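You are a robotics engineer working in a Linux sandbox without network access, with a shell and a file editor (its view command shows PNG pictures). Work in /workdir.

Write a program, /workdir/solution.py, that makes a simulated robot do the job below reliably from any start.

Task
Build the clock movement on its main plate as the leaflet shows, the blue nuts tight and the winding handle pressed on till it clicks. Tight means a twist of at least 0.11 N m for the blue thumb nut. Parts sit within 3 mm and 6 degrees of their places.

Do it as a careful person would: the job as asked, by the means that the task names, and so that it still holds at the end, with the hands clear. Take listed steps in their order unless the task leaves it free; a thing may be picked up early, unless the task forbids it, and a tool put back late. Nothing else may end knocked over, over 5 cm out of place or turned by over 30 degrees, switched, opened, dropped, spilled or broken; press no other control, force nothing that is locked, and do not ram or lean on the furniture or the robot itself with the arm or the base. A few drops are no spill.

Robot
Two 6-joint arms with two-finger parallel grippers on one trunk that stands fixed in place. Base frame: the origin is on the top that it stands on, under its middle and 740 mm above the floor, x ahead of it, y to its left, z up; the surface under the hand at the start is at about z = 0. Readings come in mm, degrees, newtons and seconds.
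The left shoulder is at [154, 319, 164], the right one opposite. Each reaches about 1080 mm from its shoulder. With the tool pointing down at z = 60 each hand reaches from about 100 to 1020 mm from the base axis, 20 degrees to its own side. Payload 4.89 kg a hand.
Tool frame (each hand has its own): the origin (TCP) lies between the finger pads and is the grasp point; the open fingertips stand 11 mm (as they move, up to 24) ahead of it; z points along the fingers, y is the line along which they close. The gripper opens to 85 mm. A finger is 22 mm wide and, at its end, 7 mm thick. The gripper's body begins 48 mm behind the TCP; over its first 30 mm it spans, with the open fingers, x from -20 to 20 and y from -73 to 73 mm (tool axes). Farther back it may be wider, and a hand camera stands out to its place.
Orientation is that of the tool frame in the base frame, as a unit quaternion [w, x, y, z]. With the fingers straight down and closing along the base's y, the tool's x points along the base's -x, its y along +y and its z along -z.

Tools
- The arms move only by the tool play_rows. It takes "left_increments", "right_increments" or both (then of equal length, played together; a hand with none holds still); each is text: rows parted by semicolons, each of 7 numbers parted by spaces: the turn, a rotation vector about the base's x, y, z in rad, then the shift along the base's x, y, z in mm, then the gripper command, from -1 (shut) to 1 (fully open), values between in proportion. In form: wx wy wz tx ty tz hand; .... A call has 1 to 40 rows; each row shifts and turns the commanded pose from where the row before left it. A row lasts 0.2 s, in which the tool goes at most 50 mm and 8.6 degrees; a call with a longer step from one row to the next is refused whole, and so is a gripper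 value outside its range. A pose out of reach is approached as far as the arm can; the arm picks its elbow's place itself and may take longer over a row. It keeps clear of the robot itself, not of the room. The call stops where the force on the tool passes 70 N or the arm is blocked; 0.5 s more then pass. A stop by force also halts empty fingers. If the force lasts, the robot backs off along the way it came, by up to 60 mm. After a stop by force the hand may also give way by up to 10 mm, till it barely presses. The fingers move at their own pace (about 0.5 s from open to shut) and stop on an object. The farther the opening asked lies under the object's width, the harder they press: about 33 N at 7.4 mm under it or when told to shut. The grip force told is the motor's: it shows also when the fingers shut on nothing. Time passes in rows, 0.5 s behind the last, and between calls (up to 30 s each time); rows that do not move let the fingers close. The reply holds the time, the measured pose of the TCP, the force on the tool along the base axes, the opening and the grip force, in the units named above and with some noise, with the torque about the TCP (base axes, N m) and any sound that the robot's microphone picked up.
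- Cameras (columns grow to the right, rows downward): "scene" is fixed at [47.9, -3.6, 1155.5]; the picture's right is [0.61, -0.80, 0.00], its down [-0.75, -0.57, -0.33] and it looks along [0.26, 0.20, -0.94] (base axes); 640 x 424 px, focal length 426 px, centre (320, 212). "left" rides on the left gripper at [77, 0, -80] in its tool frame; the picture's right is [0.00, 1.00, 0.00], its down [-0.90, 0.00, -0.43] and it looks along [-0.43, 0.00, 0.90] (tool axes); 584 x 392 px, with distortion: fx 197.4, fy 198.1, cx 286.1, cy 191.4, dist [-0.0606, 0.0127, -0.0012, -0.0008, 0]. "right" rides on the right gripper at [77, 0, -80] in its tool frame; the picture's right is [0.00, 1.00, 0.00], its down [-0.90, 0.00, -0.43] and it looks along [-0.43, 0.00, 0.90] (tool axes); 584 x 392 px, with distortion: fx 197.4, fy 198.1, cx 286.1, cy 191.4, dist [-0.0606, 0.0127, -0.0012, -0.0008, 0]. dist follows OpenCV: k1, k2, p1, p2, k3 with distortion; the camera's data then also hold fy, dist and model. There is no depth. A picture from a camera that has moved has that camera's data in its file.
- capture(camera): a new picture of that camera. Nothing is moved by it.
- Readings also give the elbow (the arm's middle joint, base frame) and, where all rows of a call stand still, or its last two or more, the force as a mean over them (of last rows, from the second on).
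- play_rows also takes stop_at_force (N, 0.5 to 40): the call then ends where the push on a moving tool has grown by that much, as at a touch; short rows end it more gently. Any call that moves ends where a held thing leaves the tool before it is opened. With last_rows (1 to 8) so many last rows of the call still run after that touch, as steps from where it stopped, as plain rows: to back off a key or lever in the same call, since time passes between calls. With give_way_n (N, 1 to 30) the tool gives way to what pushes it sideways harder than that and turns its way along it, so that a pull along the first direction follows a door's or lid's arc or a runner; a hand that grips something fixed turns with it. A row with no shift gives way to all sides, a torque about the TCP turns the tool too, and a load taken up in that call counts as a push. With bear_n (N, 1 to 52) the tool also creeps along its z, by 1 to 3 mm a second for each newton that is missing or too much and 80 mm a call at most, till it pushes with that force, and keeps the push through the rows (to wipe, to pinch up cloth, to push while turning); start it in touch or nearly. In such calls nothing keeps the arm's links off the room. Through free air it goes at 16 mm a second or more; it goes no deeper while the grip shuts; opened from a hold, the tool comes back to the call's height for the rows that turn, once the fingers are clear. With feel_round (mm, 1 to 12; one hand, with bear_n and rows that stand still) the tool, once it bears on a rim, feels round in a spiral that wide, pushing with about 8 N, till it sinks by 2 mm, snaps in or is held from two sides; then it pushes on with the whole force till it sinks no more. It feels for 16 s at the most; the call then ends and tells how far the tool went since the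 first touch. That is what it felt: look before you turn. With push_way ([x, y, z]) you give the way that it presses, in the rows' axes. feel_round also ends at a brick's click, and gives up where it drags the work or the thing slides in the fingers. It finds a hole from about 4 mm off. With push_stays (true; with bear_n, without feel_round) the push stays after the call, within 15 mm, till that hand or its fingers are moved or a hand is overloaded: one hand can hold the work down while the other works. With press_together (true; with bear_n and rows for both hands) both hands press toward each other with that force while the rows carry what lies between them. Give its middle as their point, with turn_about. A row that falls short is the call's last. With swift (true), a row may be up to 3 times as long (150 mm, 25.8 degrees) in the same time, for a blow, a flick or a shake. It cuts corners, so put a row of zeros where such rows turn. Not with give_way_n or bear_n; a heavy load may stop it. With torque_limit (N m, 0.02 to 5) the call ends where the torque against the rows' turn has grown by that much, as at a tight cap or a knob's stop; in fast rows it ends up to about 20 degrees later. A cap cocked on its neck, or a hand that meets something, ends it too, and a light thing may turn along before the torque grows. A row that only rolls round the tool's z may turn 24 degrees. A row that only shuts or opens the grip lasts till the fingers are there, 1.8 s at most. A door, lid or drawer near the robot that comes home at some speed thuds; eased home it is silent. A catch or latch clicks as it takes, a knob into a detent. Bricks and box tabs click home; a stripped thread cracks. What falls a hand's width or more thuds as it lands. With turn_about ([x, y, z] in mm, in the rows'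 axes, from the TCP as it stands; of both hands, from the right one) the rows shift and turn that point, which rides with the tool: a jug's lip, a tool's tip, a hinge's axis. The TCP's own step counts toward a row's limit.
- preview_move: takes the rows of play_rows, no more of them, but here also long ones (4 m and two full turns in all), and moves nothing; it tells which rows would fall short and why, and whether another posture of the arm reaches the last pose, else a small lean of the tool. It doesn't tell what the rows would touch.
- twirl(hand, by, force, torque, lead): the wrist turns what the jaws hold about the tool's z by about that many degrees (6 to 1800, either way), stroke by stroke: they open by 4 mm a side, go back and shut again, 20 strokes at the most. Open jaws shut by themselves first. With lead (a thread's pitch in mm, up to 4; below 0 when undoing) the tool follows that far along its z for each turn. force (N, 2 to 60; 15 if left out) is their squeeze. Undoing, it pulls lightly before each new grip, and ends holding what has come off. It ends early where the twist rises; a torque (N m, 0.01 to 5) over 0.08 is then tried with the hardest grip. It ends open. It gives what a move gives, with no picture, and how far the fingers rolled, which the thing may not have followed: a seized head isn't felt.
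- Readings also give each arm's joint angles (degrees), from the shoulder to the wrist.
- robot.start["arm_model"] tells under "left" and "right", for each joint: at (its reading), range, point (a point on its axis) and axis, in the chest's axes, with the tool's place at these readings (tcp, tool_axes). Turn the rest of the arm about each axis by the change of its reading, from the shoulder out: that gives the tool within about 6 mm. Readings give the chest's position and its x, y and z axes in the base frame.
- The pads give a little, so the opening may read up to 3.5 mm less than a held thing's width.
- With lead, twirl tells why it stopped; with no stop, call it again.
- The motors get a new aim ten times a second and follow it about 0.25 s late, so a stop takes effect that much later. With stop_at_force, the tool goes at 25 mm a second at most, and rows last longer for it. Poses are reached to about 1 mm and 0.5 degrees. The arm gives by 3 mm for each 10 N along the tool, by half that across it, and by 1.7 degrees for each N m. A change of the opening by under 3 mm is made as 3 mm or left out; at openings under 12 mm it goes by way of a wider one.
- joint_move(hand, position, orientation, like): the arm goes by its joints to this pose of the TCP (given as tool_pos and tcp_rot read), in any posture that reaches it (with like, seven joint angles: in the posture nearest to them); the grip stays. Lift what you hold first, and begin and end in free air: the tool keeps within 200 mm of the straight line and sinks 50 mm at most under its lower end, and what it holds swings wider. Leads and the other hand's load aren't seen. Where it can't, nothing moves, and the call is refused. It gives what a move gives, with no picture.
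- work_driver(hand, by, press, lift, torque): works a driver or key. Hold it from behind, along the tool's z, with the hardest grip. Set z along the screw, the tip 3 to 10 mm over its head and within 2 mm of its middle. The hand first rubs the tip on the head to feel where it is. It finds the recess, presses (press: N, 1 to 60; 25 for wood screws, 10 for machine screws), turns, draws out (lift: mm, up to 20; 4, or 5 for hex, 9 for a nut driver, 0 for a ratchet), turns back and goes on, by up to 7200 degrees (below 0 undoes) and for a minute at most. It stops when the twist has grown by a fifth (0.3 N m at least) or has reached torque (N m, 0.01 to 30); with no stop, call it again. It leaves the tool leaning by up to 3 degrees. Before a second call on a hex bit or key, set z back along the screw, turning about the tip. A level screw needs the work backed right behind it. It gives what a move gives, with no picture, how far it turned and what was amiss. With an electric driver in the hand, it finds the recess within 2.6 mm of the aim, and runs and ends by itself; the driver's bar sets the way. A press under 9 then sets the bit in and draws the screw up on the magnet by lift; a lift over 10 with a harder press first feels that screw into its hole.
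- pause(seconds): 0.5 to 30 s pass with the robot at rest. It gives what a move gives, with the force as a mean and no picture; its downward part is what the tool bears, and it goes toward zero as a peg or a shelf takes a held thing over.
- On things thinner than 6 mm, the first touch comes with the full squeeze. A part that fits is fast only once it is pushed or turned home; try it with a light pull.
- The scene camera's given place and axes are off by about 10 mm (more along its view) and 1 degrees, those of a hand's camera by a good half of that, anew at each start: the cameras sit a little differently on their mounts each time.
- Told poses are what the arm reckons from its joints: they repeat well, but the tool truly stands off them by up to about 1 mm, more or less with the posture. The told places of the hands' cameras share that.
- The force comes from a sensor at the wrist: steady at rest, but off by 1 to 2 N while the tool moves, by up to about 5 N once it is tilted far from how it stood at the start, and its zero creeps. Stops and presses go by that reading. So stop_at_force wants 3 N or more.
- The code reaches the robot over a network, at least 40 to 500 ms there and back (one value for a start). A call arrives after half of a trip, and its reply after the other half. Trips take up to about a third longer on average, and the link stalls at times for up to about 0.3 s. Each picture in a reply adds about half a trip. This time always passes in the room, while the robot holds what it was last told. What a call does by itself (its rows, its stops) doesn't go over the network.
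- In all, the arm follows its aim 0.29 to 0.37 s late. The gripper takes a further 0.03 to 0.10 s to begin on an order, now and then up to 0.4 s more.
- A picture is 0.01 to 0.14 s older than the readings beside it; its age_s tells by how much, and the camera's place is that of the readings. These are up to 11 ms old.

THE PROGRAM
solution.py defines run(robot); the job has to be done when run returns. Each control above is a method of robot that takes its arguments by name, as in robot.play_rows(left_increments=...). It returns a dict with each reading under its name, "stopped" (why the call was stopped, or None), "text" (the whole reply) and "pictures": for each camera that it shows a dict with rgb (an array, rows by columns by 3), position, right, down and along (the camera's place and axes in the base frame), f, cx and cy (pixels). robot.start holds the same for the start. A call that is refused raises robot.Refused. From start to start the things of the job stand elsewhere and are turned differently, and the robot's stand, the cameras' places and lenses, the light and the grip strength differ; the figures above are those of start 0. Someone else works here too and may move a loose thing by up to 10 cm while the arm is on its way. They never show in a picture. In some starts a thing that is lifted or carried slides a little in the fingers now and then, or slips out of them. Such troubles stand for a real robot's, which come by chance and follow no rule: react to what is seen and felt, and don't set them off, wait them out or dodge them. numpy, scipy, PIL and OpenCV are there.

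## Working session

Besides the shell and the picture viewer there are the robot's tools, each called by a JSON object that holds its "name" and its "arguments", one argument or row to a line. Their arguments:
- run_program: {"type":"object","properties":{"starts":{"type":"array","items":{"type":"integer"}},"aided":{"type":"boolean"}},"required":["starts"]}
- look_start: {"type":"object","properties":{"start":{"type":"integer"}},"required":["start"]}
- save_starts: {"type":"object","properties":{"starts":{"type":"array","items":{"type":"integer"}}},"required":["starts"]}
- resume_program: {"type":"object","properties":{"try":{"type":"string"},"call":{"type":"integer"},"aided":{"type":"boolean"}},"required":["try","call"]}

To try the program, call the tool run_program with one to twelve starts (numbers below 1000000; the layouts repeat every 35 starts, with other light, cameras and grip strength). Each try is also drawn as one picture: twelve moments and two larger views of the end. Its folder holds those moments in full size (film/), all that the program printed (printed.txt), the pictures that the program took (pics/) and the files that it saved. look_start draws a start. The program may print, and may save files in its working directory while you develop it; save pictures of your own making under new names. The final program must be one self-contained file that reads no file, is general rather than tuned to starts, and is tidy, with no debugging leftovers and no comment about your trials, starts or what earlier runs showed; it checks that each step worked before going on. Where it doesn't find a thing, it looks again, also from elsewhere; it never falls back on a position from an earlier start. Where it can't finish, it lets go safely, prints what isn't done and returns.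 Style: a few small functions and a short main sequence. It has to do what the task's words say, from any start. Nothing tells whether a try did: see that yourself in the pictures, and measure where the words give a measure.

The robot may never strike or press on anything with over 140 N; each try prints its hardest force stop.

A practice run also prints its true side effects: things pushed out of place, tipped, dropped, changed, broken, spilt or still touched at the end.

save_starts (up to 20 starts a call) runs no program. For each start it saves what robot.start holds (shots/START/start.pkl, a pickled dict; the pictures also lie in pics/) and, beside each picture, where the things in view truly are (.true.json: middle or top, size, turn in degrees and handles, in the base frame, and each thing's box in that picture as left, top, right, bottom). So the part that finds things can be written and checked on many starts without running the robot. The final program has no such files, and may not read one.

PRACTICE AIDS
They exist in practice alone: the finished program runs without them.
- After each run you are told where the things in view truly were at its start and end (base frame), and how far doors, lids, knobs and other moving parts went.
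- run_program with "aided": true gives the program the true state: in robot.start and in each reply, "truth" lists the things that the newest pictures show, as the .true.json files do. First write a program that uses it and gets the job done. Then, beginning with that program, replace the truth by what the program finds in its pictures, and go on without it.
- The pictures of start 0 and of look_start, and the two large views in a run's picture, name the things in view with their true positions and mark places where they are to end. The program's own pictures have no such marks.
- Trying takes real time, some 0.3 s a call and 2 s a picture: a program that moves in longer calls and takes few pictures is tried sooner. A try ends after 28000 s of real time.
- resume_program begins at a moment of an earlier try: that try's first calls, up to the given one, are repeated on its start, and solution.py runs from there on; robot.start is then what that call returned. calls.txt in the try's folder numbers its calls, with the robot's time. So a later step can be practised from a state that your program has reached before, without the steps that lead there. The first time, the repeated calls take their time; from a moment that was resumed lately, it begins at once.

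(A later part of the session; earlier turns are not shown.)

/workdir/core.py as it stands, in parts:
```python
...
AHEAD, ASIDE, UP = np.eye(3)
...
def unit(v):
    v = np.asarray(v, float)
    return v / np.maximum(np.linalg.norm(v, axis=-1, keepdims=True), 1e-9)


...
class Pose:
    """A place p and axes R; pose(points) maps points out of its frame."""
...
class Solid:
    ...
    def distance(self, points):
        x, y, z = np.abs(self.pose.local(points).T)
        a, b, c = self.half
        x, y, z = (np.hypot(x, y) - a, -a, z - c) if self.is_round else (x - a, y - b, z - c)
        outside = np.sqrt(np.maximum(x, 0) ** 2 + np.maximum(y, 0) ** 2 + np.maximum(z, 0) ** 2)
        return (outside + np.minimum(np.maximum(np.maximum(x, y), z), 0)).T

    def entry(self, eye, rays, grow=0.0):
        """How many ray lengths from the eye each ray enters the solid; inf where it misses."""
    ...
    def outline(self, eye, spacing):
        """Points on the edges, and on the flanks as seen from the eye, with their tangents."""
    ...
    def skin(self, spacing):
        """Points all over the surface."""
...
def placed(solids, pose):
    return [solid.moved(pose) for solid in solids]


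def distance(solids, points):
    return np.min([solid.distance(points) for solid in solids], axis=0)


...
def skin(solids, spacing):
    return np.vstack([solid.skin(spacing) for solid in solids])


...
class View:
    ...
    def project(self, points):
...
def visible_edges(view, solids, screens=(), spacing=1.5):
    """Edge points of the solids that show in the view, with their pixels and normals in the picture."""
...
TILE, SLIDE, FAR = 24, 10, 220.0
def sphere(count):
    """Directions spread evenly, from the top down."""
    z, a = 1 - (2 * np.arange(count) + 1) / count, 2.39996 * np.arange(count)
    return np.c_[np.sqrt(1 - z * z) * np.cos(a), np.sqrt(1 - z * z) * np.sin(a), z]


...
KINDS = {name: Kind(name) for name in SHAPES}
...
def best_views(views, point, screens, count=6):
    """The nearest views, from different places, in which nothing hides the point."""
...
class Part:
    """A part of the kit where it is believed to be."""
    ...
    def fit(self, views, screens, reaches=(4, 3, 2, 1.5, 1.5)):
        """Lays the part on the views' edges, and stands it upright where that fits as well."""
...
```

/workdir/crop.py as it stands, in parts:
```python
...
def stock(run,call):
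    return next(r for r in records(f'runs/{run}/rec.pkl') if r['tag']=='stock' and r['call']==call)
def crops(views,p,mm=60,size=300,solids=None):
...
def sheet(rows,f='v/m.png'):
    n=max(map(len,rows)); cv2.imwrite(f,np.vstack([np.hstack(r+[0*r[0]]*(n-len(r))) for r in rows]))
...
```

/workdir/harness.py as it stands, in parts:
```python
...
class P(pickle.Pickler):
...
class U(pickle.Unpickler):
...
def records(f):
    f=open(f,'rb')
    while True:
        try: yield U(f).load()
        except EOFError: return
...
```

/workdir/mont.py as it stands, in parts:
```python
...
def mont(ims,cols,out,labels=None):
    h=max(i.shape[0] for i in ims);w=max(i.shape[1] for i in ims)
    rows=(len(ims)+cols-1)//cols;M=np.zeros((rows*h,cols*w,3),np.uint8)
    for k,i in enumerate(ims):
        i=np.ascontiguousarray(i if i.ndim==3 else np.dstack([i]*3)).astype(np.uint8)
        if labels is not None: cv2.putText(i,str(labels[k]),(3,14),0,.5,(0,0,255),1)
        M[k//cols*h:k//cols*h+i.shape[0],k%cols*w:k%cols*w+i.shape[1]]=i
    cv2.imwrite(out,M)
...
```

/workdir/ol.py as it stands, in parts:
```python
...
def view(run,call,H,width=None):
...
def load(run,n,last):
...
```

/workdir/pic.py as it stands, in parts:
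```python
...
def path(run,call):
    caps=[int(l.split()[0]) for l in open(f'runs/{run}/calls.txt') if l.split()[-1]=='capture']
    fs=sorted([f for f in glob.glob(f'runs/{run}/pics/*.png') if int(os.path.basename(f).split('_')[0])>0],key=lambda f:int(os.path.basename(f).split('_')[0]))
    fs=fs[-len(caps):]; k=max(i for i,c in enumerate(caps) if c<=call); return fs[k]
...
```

{"name": "run_program", "arguments": {
  "starts": [289,290,301,305,309,313,285]
}}

```text
start 289: the program ran to its end; ended at 2611 s after 1257 calls; force stops 0; side effects: none; picture: runs/045_start289/film.png
truly, at the start (base frame, mm): mainspring barrel middle [38.0, 110.0, 21.0], turned -32.0 degrees; centre wheel middle [215.0, -83.0, 27.0], turned 175.0 degrees; third wheel middle [339.0, 219.0, 29.0], turned -35.0 degrees; fourth wheel middle [120.0, 109.0, 21.0], turned 50.0 degrees; escape wheel middle [85.0, 261.0, 21.0], turned 20.0 degrees; pallet fork middle [320.0, 360.0, 21.0], turned 51.0 degrees; balance wheel middle [335.0, 9.0, 16.0], turned 101.0 degrees; ratchet wheel middle [474.0, 336.0, 6.0], turned 135.0 degrees; barrel bridge middle [359.0, -213.0, 20.0], turned -88.0 degrees; train bridge middle [194.0, -242.0, 20.0], turned -88.0 degrees; brass pillar middle [432.0, 26.0, 30.0], turned -149.0 degrees; brass pillar middle [321.0, 161.0, 6.0], turned 90.0 degrees; brass pillar middle [327.0, -42.0, 20.0], turned 32.0 degrees; brass pillar middle [462.0, -280.0, 22.0], turned -72.0 degrees; blue thumb nut middle [404.0, 112.0, 15.0], turned 146.0 degrees; blue thumb nut middle [326.0, 63.0, 9.0], turned -92.0 degrees
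truly, at the end (base frame, mm): mainspring barrel middle [234.0, 78.0, 49.0], turned -1.0 degrees; centre wheel middle [254.0, 50.0, 49.0], turned -138.0 degrees; third wheel middle [236.0, 25.0, 49.0], turned 46.0 degrees; fourth wheel middle [260.0, 10.0, 49.0], turned 95.0 degrees; pallet fork middle [242.0, -30.0, 49.0], turned 35.0 degrees; balance wheel middle [222.0, -43.0, 49.0], turned 124.0 degrees; ratchet wheel middle [234.0, 78.0, 80.0], turned 89.0 degrees; barrel bridge middle [247.0, 79.0, 72.0], turned -90.0 degrees; train bridge middle [230.0, -19.0, 72.0], turned -90.0 degrees; brass pillar middle [201.0, 106.0, 48.0], turned -89.0 degrees; brass pillar middle [197.0, 30.0, 48.0], turned 8.0 degrees; brass pillar middle [292.0, 56.0, 48.0], turned -26.0 degrees; blue thumb nut middle [292.0, 56.0, 81.0], turned -173.0 degrees; blue thumb nut middle [197.0, 30.0, 81.0], turned -167.0 degrees; blue thumb nut middle [201.0, 106.0, 81.0], turned -50.0 degrees; blue thumb nut middle [252.0, -67.0, 81.0], turned -68.0 degrees
Trying again: the third is not where it was thought to be.
Trying again: the lift was cut short: stopped in row 4 (right hand): the held thing left the tool; the commanded pose is now the measured one.
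Trying again: the fork does not show on its seat.
Trying again: the grip on the handle missed.
Trying again: the grip on the handle missed.
Trying again: the handle is not where it was thought to be.
The movement is built.

start 290: the program ran to its end; ended at 2283 s after 984 calls; force stops 0; side effects: none; picture: runs/045_start290/film.png
truly, at the start (base frame, mm): mainspring barrel middle [110.0, 114.0, 21.0], turned -6.0 degrees; centre wheel middle [183.0, 198.0, 21.0], turned -65.0 degrees; third wheel middle [182.0, 397.0, 16.0], turned -74.0 degrees; fourth wheel middle [406.0, 408.0, 21.0], turned -21.0 degrees; escape wheel middle [463.0, 196.0, 15.0], turned 169.0 degrees; pallet fork middle [328.0, 352.0, 29.0], turned -163.0 degrees; balance wheel middle [355.0, 221.0, 29.0], turned 15.0 degrees; ratchet wheel middle [530.0, 324.0, 6.0], turned 17.0 degrees; barrel bridge middle [334.0, -222.0, 20.0], turned -114.0 degrees; brass pillar middle [415.0, 109.0, 30.0], turned 45.0 degrees; brass pillar middle [320.0, 174.0, 28.0], turned -30.0 degrees; brass pillar middle [389.0, 150.0, 12.0], turned 50.0 degrees; brass pillar middle [372.0, 28.0, 22.0], turned 19.0 degrees; blue thumb nut middle [172.0, -3.0, 7.0], turned 95.0 degrees; blue thumb nut middle [177.0, 67.0, 7.0], turned 176.0 degrees; blue thumb nut middle [478.0, 136.0, 15.0], turned -20.0 degrees
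truly, at the end (base frame, mm): mainspring barrel middle [284.0, 128.0, 49.0], turned -20.0 degrees; centre wheel middle [304.0, 100.0, 49.0], turned -34.0 degrees; third wheel middle [286.0, 75.0, 49.0], turned 130.0 degrees; fourth wheel middle [310.0, 60.0, 49.0], turned -71.0 degrees; escape wheel middle [315.0, 36.0, 49.0], turned 128.0 degrees; balance wheel middle [273.0, 7.0, 49.0], turned 30.0 degrees; ratchet wheel middle [284.0, 128.0, 80.0], turned 1.0 degrees; barrel bridge middle [297.0, 128.0, 72.0], turned -90.0 degrees; train bridge middle [280.0, 31.0, 72.0], turned -90.0 degrees; brass pillar middle [247.0, 80.0, 48.0], turned 52.0 degrees; brass pillar middle [342.0, 106.0, 48.0], turned -75.0 degrees; brass pillar middle [251.0, 156.0, 48.0], turned -26.0 degrees; blue thumb nut middle [342.0, 106.0, 81.0], turned -20.0 degrees; blue thumb nut middle [251.0, 156.0, 81.0], turned -167.0 degrees; blue thumb nut middle [247.0, 80.0, 81.0], turned 37.0 degrees; blue thumb nut middle [302.0, -17.0, 81.0], turned 52.0 degrees
Trying again: the fork does not show on its seat.
The movement is built.

start 301: the program ran to its end; ended at 2483 s after 1106 calls; force stops 0; side effects: none; picture: runs/045_start301/film.png
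truly, at the start (base frame, mm): mainspring barrel middle [114.0, 102.0, 21.0], turned 172.0 degrees; centre wheel middle [377.0, 156.0, 29.0], turned 21.0 degrees; third wheel middle [151.0, 312.0, 21.0], turned -180.0 degrees; fourth wheel middle [484.0, 320.0, 14.0], turned -40.0 degrees; escape wheel middle [439.0, 211.0, 29.0], turned -94.0 degrees; pallet fork middle [137.0, 229.0, 21.0], turned -97.0 degrees; balance wheel middle [209.0, 33.0, 12.0], turned -8.0 degrees; ratchet wheel middle [305.0, 253.0, 14.0], turned -16.0 degrees; barrel bridge middle [400.0, -277.0, 20.0], turned -94.0 degrees; train bridge middle [233.0, -286.0, 20.0], turned -94.0 degrees; brass pillar middle [460.0, -147.0, 30.0], turned 70.0 degrees; brass pillar middle [499.0, -252.0, 22.0], turned 46.0 degrees; brass pillar middle [429.0, -125.0, 30.0], turned 15.0 degrees; brass pillar middle [478.0, -3.0, 30.0], turned -10.0 degrees; blue thumb nut middle [500.0, -129.0, 15.0], turned 31.0 degrees; blue thumb nut middle [276.0, 93.0, 9.0], turned -179.0 degrees
truly, at the end (base frame, mm): mainspring barrel middle [284.0, 28.0, 49.0], turned 170.0 degrees; centre wheel middle [304.0, 0.0, 49.0], turned 67.0 degrees; third wheel middle [286.0, -26.0, 49.0], turned 112.0 degrees; fourth wheel middle [310.0, -40.0, 49.0], turned -22.0 degrees; escape wheel middle [315.0, -64.0, 49.0], turned -64.0 degrees; balance wheel middle [273.0, -94.0, 49.0], turned -70.0 degrees; ratchet wheel middle [284.0, 28.0, 80.0], turned 21.0 degrees; barrel bridge middle [296.0, 29.0, 72.0], turned -89.0 degrees; train bridge middle [279.0, -68.0, 72.0], turned -90.0 degrees; brass pillar middle [247.0, -20.0, 48.0], turned 56.0 degrees; brass pillar middle [302.0, -117.0, 48.0], turned 16.0 degrees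; brass pillar middle [251.0, 56.0, 48.0], turned 111.0 degrees; brass pillar middle [342.0, 6.0, 48.0], turned 5.0 degrees; blue thumb nut middle [342.0, 6.0, 81.0], turned 17.0 degrees; blue thumb nut middle [247.0, -20.0, 81.0], turned 133.0 degrees; blue thumb nut middle [251.0, 56.0, 81.0], turned -145.0 degrees
Trying again: the barrel is not where it was thought to be.
Trying again: the fourth is not where it was thought to be.
Trying again: the lift was cut short: stopped in row 4 (left hand): the held thing left the tool; the commanded pose is now the measured one.
Trying again: the lift was cut short: stopped in row 4 (left hand): the held thing left the tool; the commanded pose is now the measured one.
The movement is built.

start 305: the program ran to its end; ended at 2501 s after 1145 calls; force stops 0; side effects: none; picture: runs/045_start305/film.png
truly, at the start (base frame, mm): centre wheel middle [199.0, -348.0, 18.0], turned 144.0 degrees; third wheel middle [164.0, -209.0, 21.0], turned 178.0 degrees; fourth wheel middle [397.0, -151.0, 29.0], turned -130.0 degrees; escape wheel middle [349.0, -48.0, 29.0], turned 111.0 degrees; pallet fork middle [398.0, 14.0, 21.0], turned 14.0 degrees; balance wheel middle [273.0, -194.0, 16.0], turned 32.0 degrees; ratchet wheel middle [449.0, 18.0, 6.0], turned 73.0 degrees; barrel bridge middle [328.0, -556.0, 20.0], turned -75.0 degrees; brass pillar middle [497.0, -440.0, 30.0], turned -174.0 degrees; brass pillar middle [491.0, -400.0, 30.0], turned 145.0 degrees; brass pillar middle [521.0, -365.0, 16.0], turned 88.0 degrees; brass pillar middle [327.0, -436.0, 28.0], turned -13.0 degrees; blue thumb nut middle [438.0, -374.0, 15.0], turned 68.0 degrees; blue thumb nut middle [363.0, -328.0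, 13.0], turned 156.0 degrees; blue thumb nut middle [472.0, -488.0, 7.0], turned 91.0 degrees; winding handle middle [210.0, -407.0, 5.0], turned -15.0 degrees
truly, at the end (base frame, mm): mainspring barrel middle [284.0, -272.0, 49.0], turned -114.0 degrees; centre wheel middle [304.0, -300.0, 49.0], turned -145.0 degrees; third wheel middle [286.0, -326.0, 49.0], turned -95.0 degrees; fourth wheel middle [310.0, -340.0, 49.0], turned -145.0 degrees; escape wheel middle [315.0, -364.0, 49.0], turned 52.0 degrees; pallet fork middle [292.0, -380.0, 49.0], turned 35.0 degrees; balance wheel middle [273.0, -393.0, 49.0], turned 149.0 degrees; ratchet wheel middle [284.0, -272.0, 80.0], turned -24.0 degrees; barrel bridge middle [297.0, -272.0, 72.0], turned -90.0 degrees; train bridge middle [280.0, -368.0, 72.0], turned -90.0 degrees; brass pillar middle [247.0, -320.0, 48.0], turned -98.0 degrees; brass pillar middle [342.0, -294.0, 48.0], turned -158.0 degrees; brass pillar middle [251.0, -244.0, 48.0], turned 34.0 degrees; blue thumb nut middle [247.0, -320.0, 81.0], turned 68.0 degrees; blue thumb nut middle [251.0, -244.0, 81.0], turned 140.0 degrees; blue thumb nut middle [302.0, -417.0, 81.0], turned -62.0 degrees
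Trying again: the grip on the pillar missed.
Trying again: the way was cut short: stopped in row 12 (right hand): the held thing left the tool; the commanded pose is now the measured one.
Trying again: the grip on the train bridge missed.
The movement is built.

start 309: the program ran to its end; ended at 2542 s after 972 calls; force stops 0; side effects: none; picture: runs/045_start309/film.png
truly, at the start (base frame, mm): mainspring barrel middle [188.0, 204.0, 25.0], turned -49.0 degrees; centre wheel middle [494.0, 233.0, 29.0], turned -76.0 degrees; third wheel middle [294.0, 84.0, 19.0], turned 51.0 degrees; fourth wheel middle [348.0, 256.0, 29.0], turned -118.0 degrees; escape wheel middle [292.0, 169.0, 29.0], turned -116.0 degrees; pallet fork middle [246.0, 107.0, 12.0], turned -176.0 degrees; balance wheel middle [380.0, 184.0, 29.0], turned -107.0 degrees; ratchet wheel middle [515.0, 302.0, 6.0], turned -32.0 degrees; barrel bridge middle [440.0, -244.0, 20.0], turned -90.0 degrees; train bridge middle [274.0, -266.0, 20.0], turned -90.0 degrees; brass pillar middle [384.0, 15.0, 22.0], turned 91.0 degrees; brass pillar middle [426.0, 75.0, 30.0], turned 159.0 degrees; brass pillar middle [497.0, -106.0, 30.0], turned -37.0 degrees; brass pillar middle [304.0, -151.0, 22.0], turned 103.0 degrees; blue thumb nut middle [375.0, -38.0, 7.0], turned -177.0 degrees; blue thumb nut middle [119.0, -21.0, 7.0], turned -96.0 degrees
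truly, at the end (base frame, mm): mainspring barrel middle [284.0, 28.0, 49.0], turned -24.0 degrees; centre wheel middle [304.0, 0.0, 49.0], turned -26.0 degrees; third wheel middle [286.0, -25.0, 49.0], turned -5.0 degrees; fourth wheel middle [310.0, -40.0, 49.0], turned -58.0 degrees; escape wheel middle [314.0, -64.0, 49.0], turned -100.0 degrees; pallet fork middle [291.0, -81.0, 49.0], turned 35.0 degrees; balance wheel middle [272.0, -94.0, 49.0], turned -138.0 degrees; ratchet wheel middle [284.0, 28.0, 80.0], turned -76.0 degrees; barrel bridge middle [297.0, 29.0, 72.0], turned -90.0 degrees; train bridge middle [280.0, -68.0, 72.0], turned -90.0 degrees; brass pillar middle [342.0, 6.0, 48.0], turned 136.0 degrees; brass pillar middle [247.0, -20.0, 48.0], turned 114.0 degrees; brass pillar middle [302.0, -117.0, 48.0], turned -82.0 degrees; brass pillar middle [251.0, 56.0, 48.0], turned 108.0 degrees; blue thumb nut middle [251.0, 56.0, 81.0], turned 106.0 degrees; blue thumb nut middle [247.0, -20.0, 81.0], turned -144.0 degrees
Trying again: the way was cut short: stopped in row 5 (right hand): the held thing left the tool; the commanded pose is now the measured one.
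The movement is built.

start 313: the program ran to its end; ended at 2152 s after 940 calls; force stops 0; side effects: none; picture: runs/045_start313/film.png
truly, at the start (base frame, mm): mainspring barrel middle [340.0, 126.0, 29.0], turned -66.0 degrees; centre wheel middle [99.0, 23.0, 21.0], turned 48.0 degrees; third wheel middle [274.0, -133.0, 27.0], turned 28.0 degrees; fourth wheel middle [299.0, 200.0, 29.0], turned -71.0 degrees; escape wheel middle [462.0, 206.0, 29.0], turned -7.0 degrees; pallet fork middle [226.0, 210.0, 29.0], turned -106.0 degrees; balance wheel middle [224.0, -26.0, 27.0], turned -78.0 degrees; ratchet wheel middle [525.0, 250.0, 6.0], turned 11.0 degrees; barrel bridge middle [447.0, -274.0, 20.0], turned -89.0 degrees; train bridge middle [282.0, -299.0, 20.0], turned -89.0 degrees; brass pillar middle [387.0, -73.0, 11.0], turned -84.0 degrees; brass pillar middle [507.0, 6.0, 22.0], turned 24.0 degrees; brass pillar middle [370.0, -162.0, 22.0], turned 13.0 degrees; brass pillar middle [377.0, -96.0, 20.0], turned 89.0 degrees; blue thumb nut middle [494.0, 47.0, 15.0], turned -149.0 degrees; blue thumb nut middle [511.0, -89.0, 7.0], turned -42.0 degrees
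truly, at the end (base frame, mm): mainspring barrel middle [284.0, 28.0, 49.0], turned -67.0 degrees; centre wheel middle [304.0, 0.0, 49.0], turned 110.0 degrees; third wheel middle [286.0, -26.0, 49.0], turned -13.0 degrees; fourth wheel middle [310.0, -40.0, 49.0], turned -11.0 degrees; escape wheel middle [314.0, -64.0, 49.0], turned 20.0 degrees; pallet fork middle [291.0, -80.0, 49.0], turned 35.0 degrees; balance wheel middle [273.0, -93.0, 49.0], turned -82.0 degrees; ratchet wheel middle [284.0, 28.0, 80.0], turned -32.0 degrees; barrel bridge middle [296.0, 29.0, 72.0], turned -90.0 degrees; train bridge middle [280.0, -68.0, 72.0], turned -90.0 degrees; brass pillar middle [247.0, -20.0, 48.0], turned -66.0 degrees; brass pillar middle [342.0, 6.0, 48.0], turned 38.0 degrees; brass pillar middle [251.0, 56.0, 48.0], turned 88.0 degrees; blue thumb nut middle [342.0, 6.0, 81.0], turned -122.0 degrees; blue thumb nut middle [247.0, -20.0, 81.0], turned -83.0 degrees; blue thumb nut middle [302.0, -117.0, 81.0], turned -55.0 degrees
The movement is built.

start 285: the program ran to its end; ended at 2311 s after 1048 calls; force stops 0; side effects: none; picture: runs/045_start285/film.png
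truly, at the start (base frame, mm): mainspring barrel middle [299.0, 166.0, 29.0], turned -174.0 degrees; centre wheel middle [175.0, -116.0, 18.0], turned 5.0 degrees; third wheel middle [521.0, 140.0, 21.0], turned -22.0 degrees; fourth wheel middle [63.0, 194.0, 21.0], turned -179.0 degrees; escape wheel middle [526.0, 216.0, 21.0], turned 17.0 degrees; pallet fork middle [232.0, 57.0, 29.0], turned -4.0 degrees; balance wheel middle [397.0, 182.0, 29.0], turned 117.0 degrees; ratchet wheel middle [280.0, 41.0, 14.0], turned -174.0 degrees; barrel bridge middle [370.0, -382.0, 20.0], turned -96.0 degrees; train bridge middle [203.0, -387.0, 20.0], turned -96.0 degrees; brass pillar middle [403.0, -154.0, 30.0], turned -178.0 degrees; brass pillar middle [371.0, -251.0, 22.0], turned 105.0 degrees; brass pillar middle [518.0, 2.0, 6.0], turned 153.0 degrees; blue thumb nut middle [469.0, -279.0, 7.0], turned -92.0 degrees; blue thumb nut middle [482.0, -201.0, 15.0], turned -40.0 degrees; blue thumb nut middle [433.0, -220.0, 15.0], turned 93.0 degrees
truly, at the end (base frame, mm): mainspring barrel middle [284.0, -72.0, 49.0], turned 169.0 degrees; centre wheel middle [304.0, -100.0, 49.0], turned 64.0 degrees; third wheel middle [286.0, -126.0, 49.0], turned -53.0 degrees; fourth wheel middle [310.0, -140.0, 49.0], turned 64.0 degrees; escape wheel middle [314.0, -164.0, 49.0], turned 49.0 degrees; pallet fork middle [291.0, -180.0, 49.0], turned 35.0 degrees; balance wheel middle [272.0, -193.0, 49.0], turned 88.0 degrees; ratchet wheel middle [284.0, -72.0, 80.0], turned -173.0 degrees; barrel bridge middle [297.0, -72.0, 72.0], turned -90.0 degrees; train bridge middle [280.0, -168.0, 72.0], turned -89.0 degrees; brass pillar middle [247.0, -120.0, 48.0],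 turned 161.0 degrees; brass pillar middle [251.0, -44.0, 48.0], turned 122.0 degrees; brass pillar middle [342.0, -94.0, 48.0], turned 45.0 degrees; blue thumb nut middle [247.0, -120.0, 81.0], turned -69.0 degrees; blue thumb nut middle [342.0, -94.0, 80.0], turned 66.0 degrees; blue thumb nut middle [302.0, -217.0, 81.0], turned -151.0 degrees
Trying again: the lift was cut short: stopped in row 3 (right hand): the held thing left the tool; the commanded pose is now the measured one.
The movement is built.
```

```bash
cd /workdir; ls runs/045_start290 runs/045_start290/film; cat mont.py | head -20
```

```text
runs/045_start290:
calls.txt
film
film.png
pics
printed.txt
solution.py

runs/045_start290/film:
00_0s.png
01_62s.png
02_112s.png
03_219s.png
04_316s.png
05_504s.png
06_700s.png
07_1025s.png
08_1203s.png
09_1611s.png
10_1931s.png
11_2283s.png
import sys,cv2,glob,numpy as np,os
def mont(ims,cols,out,labels=None):
    h=max(i.shape[0] for i in ims);w=max(i.shape[1] for i in ims)
    rows=(len(ims)+cols-1)//cols;M=np.zeros((rows*h,cols*w,3),np.uint8)
    for k,i in enumerate(ims):
        i=np.ascontiguousarray(i if i.ndim==3 else np.dstack([i]*3)).astype(np.uint8)
        if labels is not None: cv2.putText(i,str(labels[k]),(3,14),0,.5,(0,0,255),1)
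        M[k//cols*h:k//cols*h+i.shape[0],k%cols*w:k%cols*w+i.shape[1]]=i
    cv2.imwrite(out,M)
if __name__=='__main__':
    fs=sys.argv[3:]; s=float(sys.argv[2])
    mont([cv2.resize(cv2.imread(f),None,fx=s,fy=s,interpolation=cv2.INTER_CUBIC if s>1 else cv2.INTER_AREA) for f in fs],int(sys.argv[1]),'v/m.png',[os.path.basename(f)[:-4] for f in fs])
```

View /workdir/runs/045_start290/film.png

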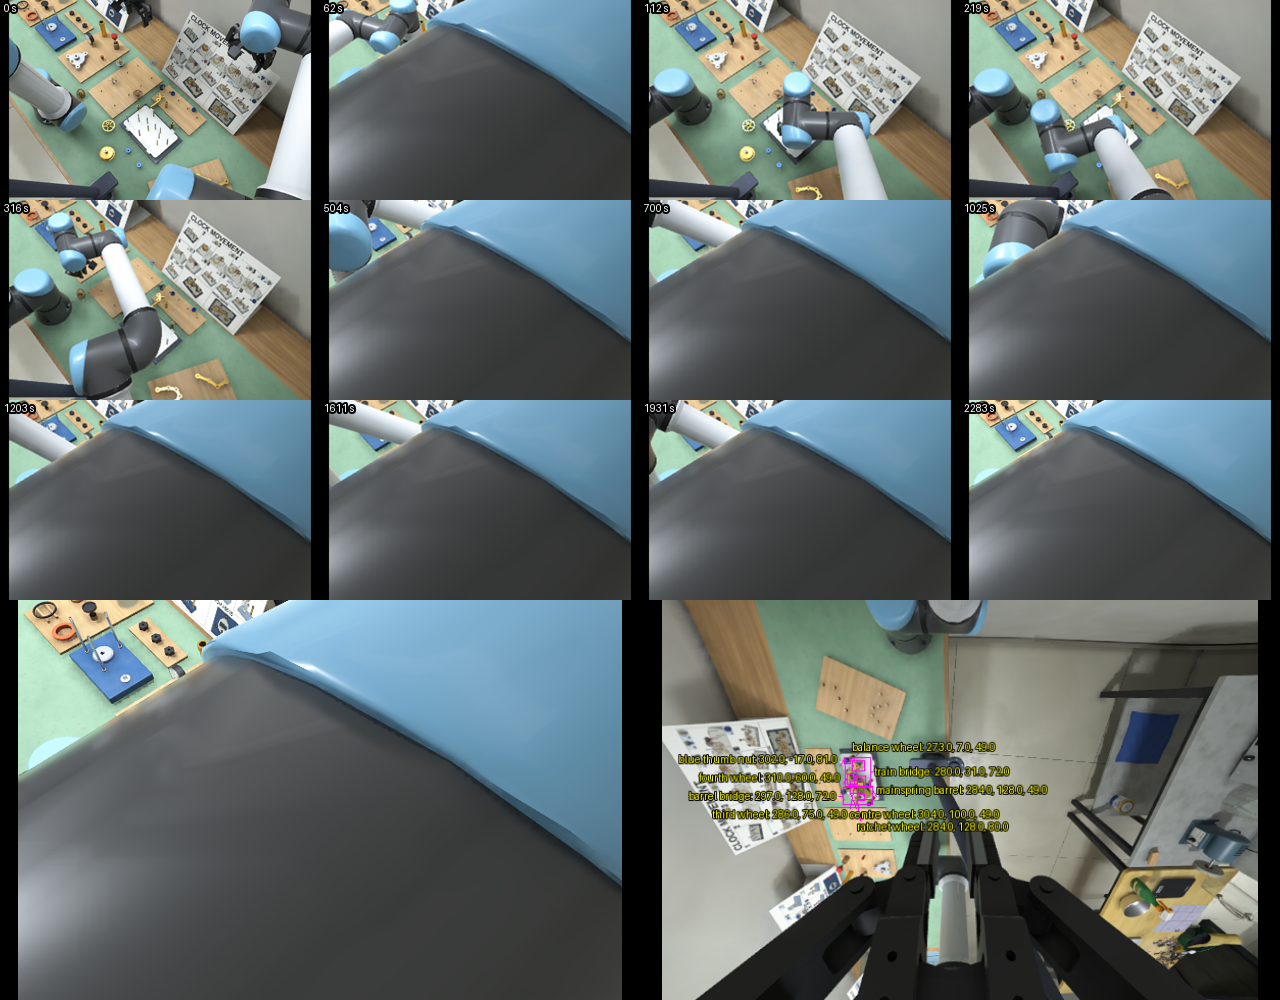

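```bash
cd /workdir; cat > last.py <<'E'
"""last.py RUN -> v/m.png: the last close picture of each start"""
import sys,glob,os,cv2
from mont import mont
ims=[];L=[]
for d in sorted(glob.glob(f'runs/{sys.argv[1]}_*')):
    f=max(glob.glob(d+'/pics/*.png'),key=lambda f:int(os.path.basename(f).split('_')[0]))
    ims.append(cv2.resize(cv2.imread(f)[20:300,130:450],None,fx=1.2,fy=1.2,interpolation=cv2.INTER_CUBIC)); L.append(d[10:])
mont(ims,4,'v/m.png',L)
E
python3 last.py 045
```

```text
(no output)
```

View /workdir/v/m.png

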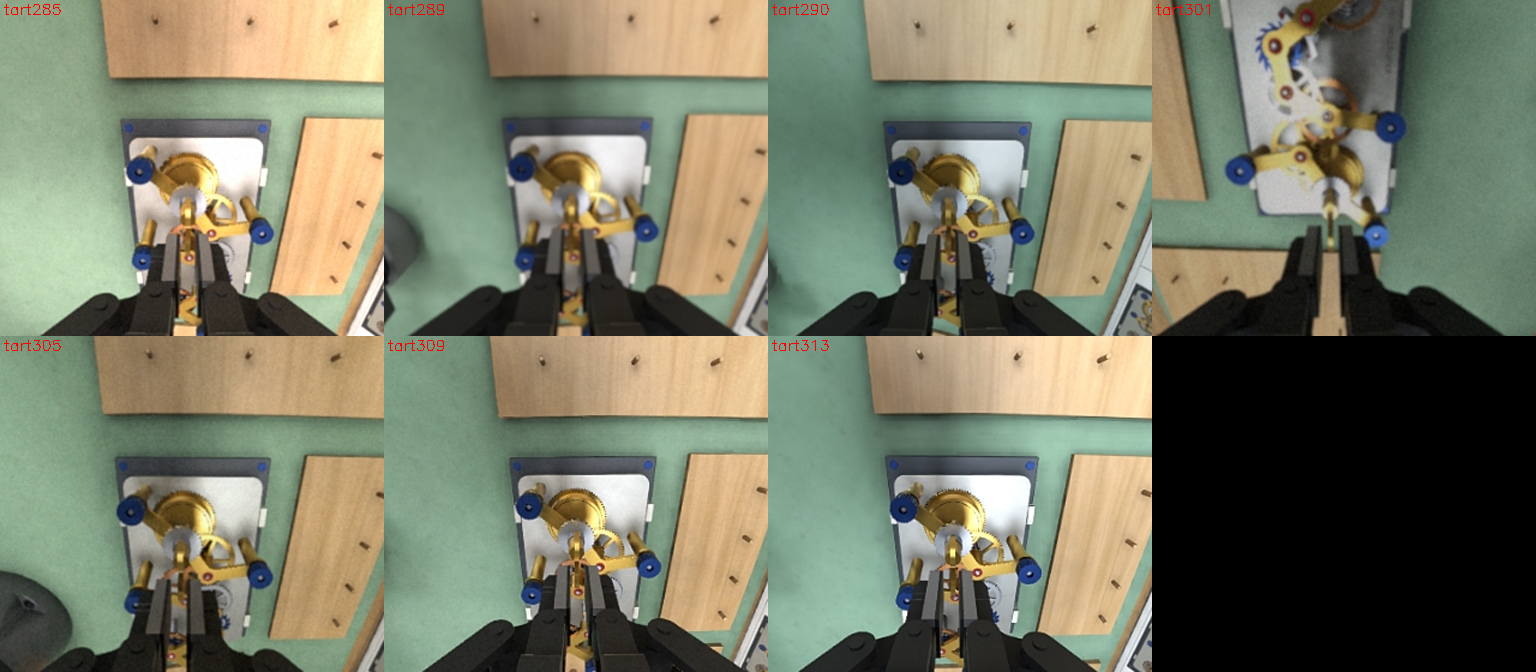

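```bash
cd /workdir; sed -n 130,205p src/35_vision.py; sed -n 1,75p src/20_solids.py
```

```text
def visible_edges(view, solids, screens=(), spacing=1.5):
    """Edge points of the solids that show in the view, with their pixels and normals in the picture."""
    eye = view.pose.p
    outlines = [solid.outline(eye, spacing) for solid in solids]
    points, tangents = (np.vstack(column) for column in zip(*outlines))
    owner = np.concatenate([np.full(len(own), i) for i, (own, _) in enumerate(outlines)])
    colour = np.array([solid.colour for solid in solids])[owner]
    pixels = view.project(points)
    shown = view.holds(pixels)
    for i, solid in enumerate(solids):
        shown &= solid.entry(eye, points - eye, -0.15) > 1
        shown &= (owner == i) | (colour != solid.colour) | (solid.distance(points + 0.3 * unit(points - eye)) > -0.05)
    for solid in (*view.own_hand, *screens):
        shown &= solid.entry(eye, points - eye, 0.8) > 1
    along = view.project(points + 0.1 * tangents) - pixels
    return points[shown], pixels[shown], unit(along[shown, ::-1] * [1, -1])


def edge_offsets(view, pixels, normals, reach):
    """How far the picture's nearest strong edge lies from each point along its normal, and its weight."""
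    steps = np.arange(-reach - 0.5, reach + 0.6, 0.5)
    profile = view.contrast(pixels[:, None] + steps[:, None] * normals[:, None], normals[:, None])
    before, here, after = profile[:, :-2], profile[:, 1:-1], profile[:, 2:]
    merit = (here > before) * (here >= after) * np.sqrt(here) * np.exp(-(steps[1:-1] / reach) ** 2)
    best = np.arange(len(pixels)), merit.argmax(1)
    before, here, after = before[best], here[best], after[best]
    fine = np.clip(0.25 * (after - before) / np.maximum(2 * here - before - after, 1e-6), -0.25, 0.25)
    return steps[1:-1][best[1]] + fine, (merit[best] > 0) * here ** 2 / (here ** 2 + 0.6)


def edge_equations(view, solids, origin, reach, screens, spacing):
    """Rows (effect of a pose step about origin), pixel offsets and weights for one view."""
    points, pixels, normals = visible_edges(view, solids, screens, spacing)
    if len(points) == 0:
        return np.zeros((0, 6)), np.zeros(0), np.zeros(0)
    pull = np.stack([((view.project(points + 0.1 * e) - pixels) * normals).sum(1) * 10 for e in np.eye(3)], 1)
    return np.c_[pull, np.cross(points - origin, pull)], *edge_offsets(view, pixels, normals, reach)


def robust_step(rows, offsets, weights, reach, slack, strayed):
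    """The step that best explains the offsets, while the total change stays near its slack."""
    step, prior = np.zeros(rows.shape[1]), 1 / np.square(slack)
    for scale in (reach, reach / 2, reach / 3.5, reach / 3.5):
        w = weights / (1 + ((offsets - rows @ step) / scale) ** 2) ** 2
        step = np.linalg.solve(rows.T * w @ rows + np.diag(prior), rows.T * w @ offsets - prior * strayed)
    return step


def fit_edges(shape, pose, views, slack, reaches=(4, 3, 2, 1.5, 1.5), screens=(), spacing=1.5, axes=np.eye(3)):
    """Moves the shape onto the views' edges; slack is how freely (mm, rad), along and about the axes."""
    start, basis = pose, np.kron(np.eye(2), axes)
    for reach in reaches:
        solids = placed(shape, pose)
        equations = [edge_equations(view, solids, pose.p, reach, screens, spacing) for view in views]
        rows, offsets, weights = (np.concatenate(column) for column in zip(*equations))
        strayed = start.step_to(pose) @ basis
        pose = pose.nudged(basis @ robust_step(rows @ basis, offsets, weights, reach, slack, strayed))
    return pose


def edge_support(shape, pose, views, screens=(), spacing=1.5):
    """The share of the shape's visible edges that the views bear out."""
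    found = [edge_equations(view, placed(shape, pose), pose.p, 2, screens, spacing)[1:] for view in views]
    offsets, weights = (np.concatenate(column) for column in zip(*found))
    return float((weights * np.exp(-(offsets / 0.9) ** 2)).sum() / (len(offsets) + 5))


def picture_shift(view, solids, reach):
    """The pixel shift that lays the solids' edges best on the picture's."""
    _, pixels, normals = visible_edges(view, solids, spacing=3)
    shifts = np.array(list(itertools.product(range(-reach, reach + 1), repeat=2)))
    if len(pixels) == 0:
        return np.zeros(2)
    strength = view.contrast(pixels[::2, None] + shifts, normals[::2, None])
    return shifts[(strength / (strength + 2)).sum(0).argmax()]

# ---------------------------------------------------------------- solid shapes


class Solid:
    """A box, or an upright cylinder with an optional bore; half holds its half sizes."""

    def __init__(self, pose, half, colour, is_round=False, bore=0.0):
        self.pose, self.half, self.colour = pose, np.array(half, float), colour
        self.is_round, self.bore = is_round, bore

    def moved(self, pose):
        return Solid(pose @ self.pose, self.half, self.colour, self.is_round, self.bore)

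    def bounds(self):
        reach = np.abs(self.pose.R) @ self.half
        return np.r_[self.pose.p - reach, self.pose.p + reach]

    def distance(self, points):
        x, y, z = np.abs(self.pose.local(points).T)
        a, b, c = self.half
        x, y, z = (np.hypot(x, y) - a, -a, z - c) if self.is_round else (x - a, y - b, z - c)
        outside = np.sqrt(np.maximum(x, 0) ** 2 + np.maximum(y, 0) ** 2 + np.maximum(z, 0) ** 2)
        return (outside + np.minimum(np.maximum(np.maximum(x, y), z), 0)).T

    def entry(self, eye, rays, grow=0.0):
        """How many ray lengths from the eye each ray enters the solid; inf where it misses."""
        o, d, half = self.pose.local(eye), np.ascontiguousarray((rays @ self.pose.R).T) + 1e-9, self.half + grow
        near, far = 0.0, np.inf
        for k in (2,) if self.is_round else range(3):
            middle, chord = -o[k] / d[k], np.abs(half[k] / d[k])
            near, far = np.maximum(near, middle - chord), np.minimum(far, middle + chord)
        if self.is_round:
            square = d[0] ** 2 + d[1] ** 2
            middle = -(d[0] * o[0] + d[1] * o[1]) / square
            miss = o[:2] @ o[:2] - middle ** 2 * square
            chord = np.sqrt(np.maximum(half[0] ** 2 - miss, 0) / square)
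            near, far = np.maximum(near, middle - chord), np.minimum(far, middle + chord)
            if self.bore:
                chord = np.sqrt(np.maximum((self.bore - grow) ** 2 - miss, 0) / square)
                near = np.where(np.abs(near - middle) < chord, middle + chord, near)
        return np.where((near < far) & (near > 0), near, np.inf).T

    def outline(self, eye, spacing):
        """Points on the edges, and on the flanks as seen from the eye, with their tangents."""
        points, tangents = [], []
        if self.is_round:
            for radius, end in itertools.product({self.half[0], self.bore} - {0}, (-1, 1)):
                a = np.linspace(0, 2 * np.pi, max(12, int(6.3 * radius / spacing)), endpoint=False)
                points.append(np.c_[radius * np.cos(a), radius * np.sin(a), 0 * a + end * self.half[2]])
                tangents.append(np.c_[-np.sin(a), np.cos(a), 0 * a])
            x, y, _ = self.pose.local(eye)
            spread = np.degrees(np.arccos(min(1, self.half[0] / max(np.hypot(x, y), 1e-6))))
            lines = [(self.half[0] * heading(np.degrees(np.arctan2(y, x)) + s * spread), 2) for s in (-1, 1)]
        else:
            lines = [(self.half * np.roll([0, a, b], k), k) for k in range(3) for a in (-1, 1) for b in (-1, 1)]
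        for middle, k in lines:
            count = int(2 * self.half[k] / spacing)
            along = ((np.arange(count) + 0.5) / max(count, 1) * 2 - 1) * self.half[k]
            points.append(middle + np.outer(along, np.eye(3)[k]))
            tangents.append(np.tile(np.eye(3)[k], (count, 1)))
        return self.pose(np.vstack(points)), np.vstack(tangents) @ self.pose.R.T

    def skin(self, spacing):
        """Points all over the surface."""
        counts = [int(np.ceil(2 * h / spacing)) + 1 for h in self.half]
        grid = np.stack(np.meshgrid(*[np.linspace(-1, 1, n) for n in counts]), -1).reshape(-1, 3)
        grid = grid[np.abs(grid).max(1) == 1]
        if self.is_round:
            grid[:, :2] = unit(grid[:, :2]) * np.abs(grid[:, :2]).max(1, keepdims=True)
        return self.pose(grid * self.half)


def drum(diameter, bottom, top, colour=None, bore=0.0, at=(0, 0)):
    half = (diameter / 2, diameter / 2, (top - bottom) / 2)
```

```bash
cd /workdir; export OMP_NUM_THREADS=1 OPENBLAS_NUM_THREADS=1; cat > rum.py <<'E'
import sys; sys.path.insert(0,'/workdir')
from crop import *
WAYS=sphere(200)
@functools.cache
def contours(kind,count=40):
    """For each direction of view, a few points of the kind's outline, and points a little farther along it."""
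    table=[]
    for way in WAYS:
        eye=kind.middle+FAR*way
        points,tangents=(np.vstack(c) for c in zip(*[s.outline(eye,1.0) for s in kind.shape]))
        shown=np.all([s.entry(eye,points-eye,-0.15)>1 for s in kind.shape],0)
        shown&=np.sum([s.distance(points+0.3*unit(points-eye))<0.1 for s in kind.shape],0)<2
        length=np.cumsum(shown*np.linalg.norm(np.cross(tangents,way),axis=1))
        pick=np.searchsorted(length,(np.arange(count)+.5)/count*length[-1])
        table.append(np.stack([points[pick],points[pick]+0.3*tangents[pick]])-kind.middle)
    return np.array(table)
def stray_edges(view,known):
    a=np.arange(8)*np.pi/8
    dx,dy=(np.float32(s)/100 for s in view.slopes)
    s=np.array([np.linalg.norm(dx*np.cos(b)+dy*np.sin(b),axis=-1) for b in a],np.float32)
    top=s.max(0)
    w=(s/(top+1e-3))**6*top**2/(top**2+1.5)*np.clip(top/(cv2.dilate(top,np.ones((3,3)))+1e-3),0,1)**2
    _,pixels,normals=visible_edges(view,known,spacing=.6)
    seen=np.zeros(s.shape,bool); x,y=np.int32(pixels.round()).T
    seen[np.int32(np.round(np.arctan2(normals[:,1],normals[:,0])/np.pi*8))%8,y,x]=True
    w[ndimage.maximum_filter(seen,3,mode='wrap')]*=0.3
    return w*(view.finger_mask==0)
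def spread(w,r):
    k=np.arange(-2*r,2*r+1); near=ndimage.grey_dilation(w,structure=-(np.hypot(*np.meshgrid(k,k))[None]/(2*r))**1.5,mode='constant')
    return near-0.7*ndimage.uniform_filter(near,(8,25,25),mode='wrap')
def rummage(kind,views,centre,known,rng=np.random.default_rng(0),N=60000):
    edges=[stray_edges(v,known) for v in views]; table=contours(kind)
    corner=centre-(120,120,centre[2]); grid=corner+2*np.stack(np.mgrid[:120,:120,:70],-1)
    room=distance(known,grid.reshape(-1,3)).reshape(grid.shape[:3]); skin=kind.skin[::len(kind.skin)//40]-kind.middle
    def scores(p,R):
        cells=np.clip(np.int32((skin@R.transpose(0,2,1)+p[:,None]-corner)/2+.5),0,np.array(room.shape)-1)
        depth=room[tuple(cells.T)]
        total=np.minimum(depth+slack,0).mean(0)*.1-0.01*np.maximum(depth.min(0)-slack,0)
        for v,m in zip(views,maps):
            t=table[(((v.pose.p-p)[:,None]@R)[:,0]@WAYS.T).argmax(1)]
            px=v.project(t@R.transpose(0,2,1)[:,None]+p[:,None,None]); d=px[:,1]-px[:,0]
            x,y=np.int32(np.clip(px[:,0]+.5,0,v.size-1)).T
            total=total+m[np.int32(np.arctan2(-d[...,0],d[...,1]).T/np.pi*8+8.5)%8,y,x].mean(0)/len(views)
        return total
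    def many(p,R): return np.concatenate([scores(p[i:i+2000],R[i:i+2000]) for i in range(0,len(p),2000)])
    p=rng.uniform((*(centre[:2]-50),30),(*(centre[:2]+50),85),(N,3)); R=Rotation.random(N,rng).as_matrix()
    for keep,r,size,tries in ((N//8,3,4,12),(N//30,3,3,40),(N//120,2,2,80),(N//600,1,1,120)):
        maps=[spread(w,r) for w in edges]; slack=r
        s=many(p,R); i=np.argsort(-s)[:keep]; p,R,s=p[i],R[i],s[i]
        for _ in range(tries):
            step=rng.normal(size=(keep,6))*size*rng.uniform(.2,1,(keep,1))
            q,Q=p+step[:,:3],Rotation.from_rotvec(step[:,3:]*1.5/kind.radius).as_matrix()@R
            if not kind.is_round and not kind.is_flat: Q=Q@Rotation.from_rotvec(np.outer(rng.normal(size=keep)**3*.1*size,UP)).as_matrix()
            t=many(q,Q); b=t>s; p[b],R[b],s[b]=q[b],Q[b],t[b]
    return [(s[i],Pose(p[i]-R[i]@kind.middle,R[i])) for i in np.argsort(-s)]
CASES=(('044_start2',506,'balance',(306,76,65),55),('044_start7',707,'barrel bridge',(296,109,67),91),('044_start12',240,'third',(269,-20,45),135),('044_start14',405,'fork',(293,69,61),87))
def one(c):
    run,call,name,tp,tt=c; r=stock(run,call); kind=KINDS[name]; cell=U(open(f'runs/{run}/ck0.pkl','rb')).load()
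    known=cell.main_plate+[s for k,p in r['built'] for s in placed(k.shape,p)]; t=time.time()
    out=rummage(kind,r['views'],np.array(tp)+(15.,-10,0),known); L=['%s %d views %.0fs'%(name,len(r['views']),time.time()-t)]; ch=[]
    for s,pose in out:
        if len(ch)<6 and all(np.abs(pose(kind.skin)-o(kind.skin)).max()>8 and (not kind.is_round or np.linalg.norm(pose([[0,0,0],[0,0,40]])-o([[0,0,0],[0,0,40]]))>6) for o in ch):
            ch.append(pose); P=Part(kind,pose).fit(r['views'],known); L.append('  %.3f %s t%.0f/%d su%.2f'%(s,P.middle-tp,P.pose.tilt,tt,P.support))
    return '\n'.join(L)
if __name__=='__main__':
    from multiprocessing import Pool
    for o in Pool(2).imap(one,CASES): print(o,flush=True)
E
python3 rum.py
```

```text
balance 4 views 12s
  0.193 [  4.5  -2.3 -39. ] t97/55 su0.37
  0.181 [ 67.6 -12.4 -56. ] t55/55 su0.39
  0.174 [  5.2  -8.  -29.8] t96/55 su0.39
  0.169 [ 16.    7.9 -17.4] t88/55 su0.44
  0.169 [  2.4  -1.7 -44.4] t104/55 su0.38
  0.167 [  2.4 -16.3 -47.5] t99/55 su0.42
barrel bridge 3 views 11s
  0.274 [ 77.1 -49.4 -30.9] t126/91 su0.49
  0.272 [ 79.3 -54.8 -33.7] t126/91 su0.49
  0.271 [ 17.   -4.1 -39.6] t96/91 su0.51
  0.269 [ 1.4 -0.2 -5.3] t92/91 su0.41
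  0.267 [-17.2  19.    6.4] t96/91 su0.47
  0.265 [-21.7  27.5 -24. ] t96/91 su0.42
third 3 views 8s
  0.390 [-0.3  0.9  0.8] t136/135 su0.55
  0.359 [-6.1  0.2 -5.2] t44/135 su0.52
fork 3 views 8s
  0.187 [68.7 27.4  0.1] t69/87 su0.38
  0.171 [ 12.3 -12.6  -4.7] t103/87 su0.47
  0.154 [  9.7 -10.3   8.7] t103/87 su0.52
  0.149 [ 17.9 -12.6 -30.4] t89/87 su0.36
  0.148 [  3.3  12.4 -21.8] t91/87 su0.33
  0.146 [ 12.4 -10.8  -5.6] t98/87 su0.47
```

```bash
cd /workdir; export OMP_NUM_THREADS=1 OPENBLAS_NUM_THREADS=1; cat > t21.py <<'E'
from rum import *
rows=[]
for run,call,name,tp,tt in CASES:
    V=[v for r in records(f'runs/{run}/rec.pkl') if r['tag']=='stock' and r['call']>=call for v in r['views']]
    r=stock(run,call); cell=U(open(f'runs/{run}/ck0.pkl','rb')).load()
    known=cell.main_plate+[s for k,p in r['built'] for s in placed(k.shape,p)]
    B=best_views(V,np.array(tp,float),[],8); print(name,len(V),[(v.pose.p-tp).round() for v in B])
    pickle.dump((name,np.array(tp,float),tt,B,known),open(f'v/fall_{run}.pkl','wb'))
    v=B[0]; w=stray_edges(v,known); e=types.SimpleNamespace(project=v.project,focal=v.focal,pose=v.pose,rgb=np.uint8(np.dstack([w[[0,1,7]].max(0),w[[2,3,4]].max(0),w[[4,5,6]].max(0)])*255))
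    rows.append(crops([v,e]+B[1:4],tp,size=280))
sheet(rows)
E
python3 t21.py
```

```text
balance 49 [array([ 59.,  57., 154.]), array([-64.,  55., 153.]), array([-62., -69., 153.]), array([ 38., -85., 153.]), array([  99., -477.,  147.])]
barrel bridge 52 [array([  4.,  -1., 118.]), array([-67.,  58., 117.]), array([ 16., -34., 151.]), array([-55.,  24., 152.]), array([-49.,  48., 154.]), array([ 23.,  72., 152.]), array([-54., -74., 154.]), array([ 90.,  17., 154.])]
third 55 [array([-36.,  -8., 141.]), array([  6.,  56., 140.]), array([ 32.,  44., 142.]), array([  8., -65., 141.]), array([ 36., -53., 142.]), array([-76., -30., 140.]), array([-51., -30., 168.]), array([ 65., -28., 168.])]
fork 55 [array([-55., -50., 128.]), array([ 20.,  11., 153.]), array([-45.,  32., 154.]), array([ 91.,   9., 154.]), array([-43., -87., 154.])]
```

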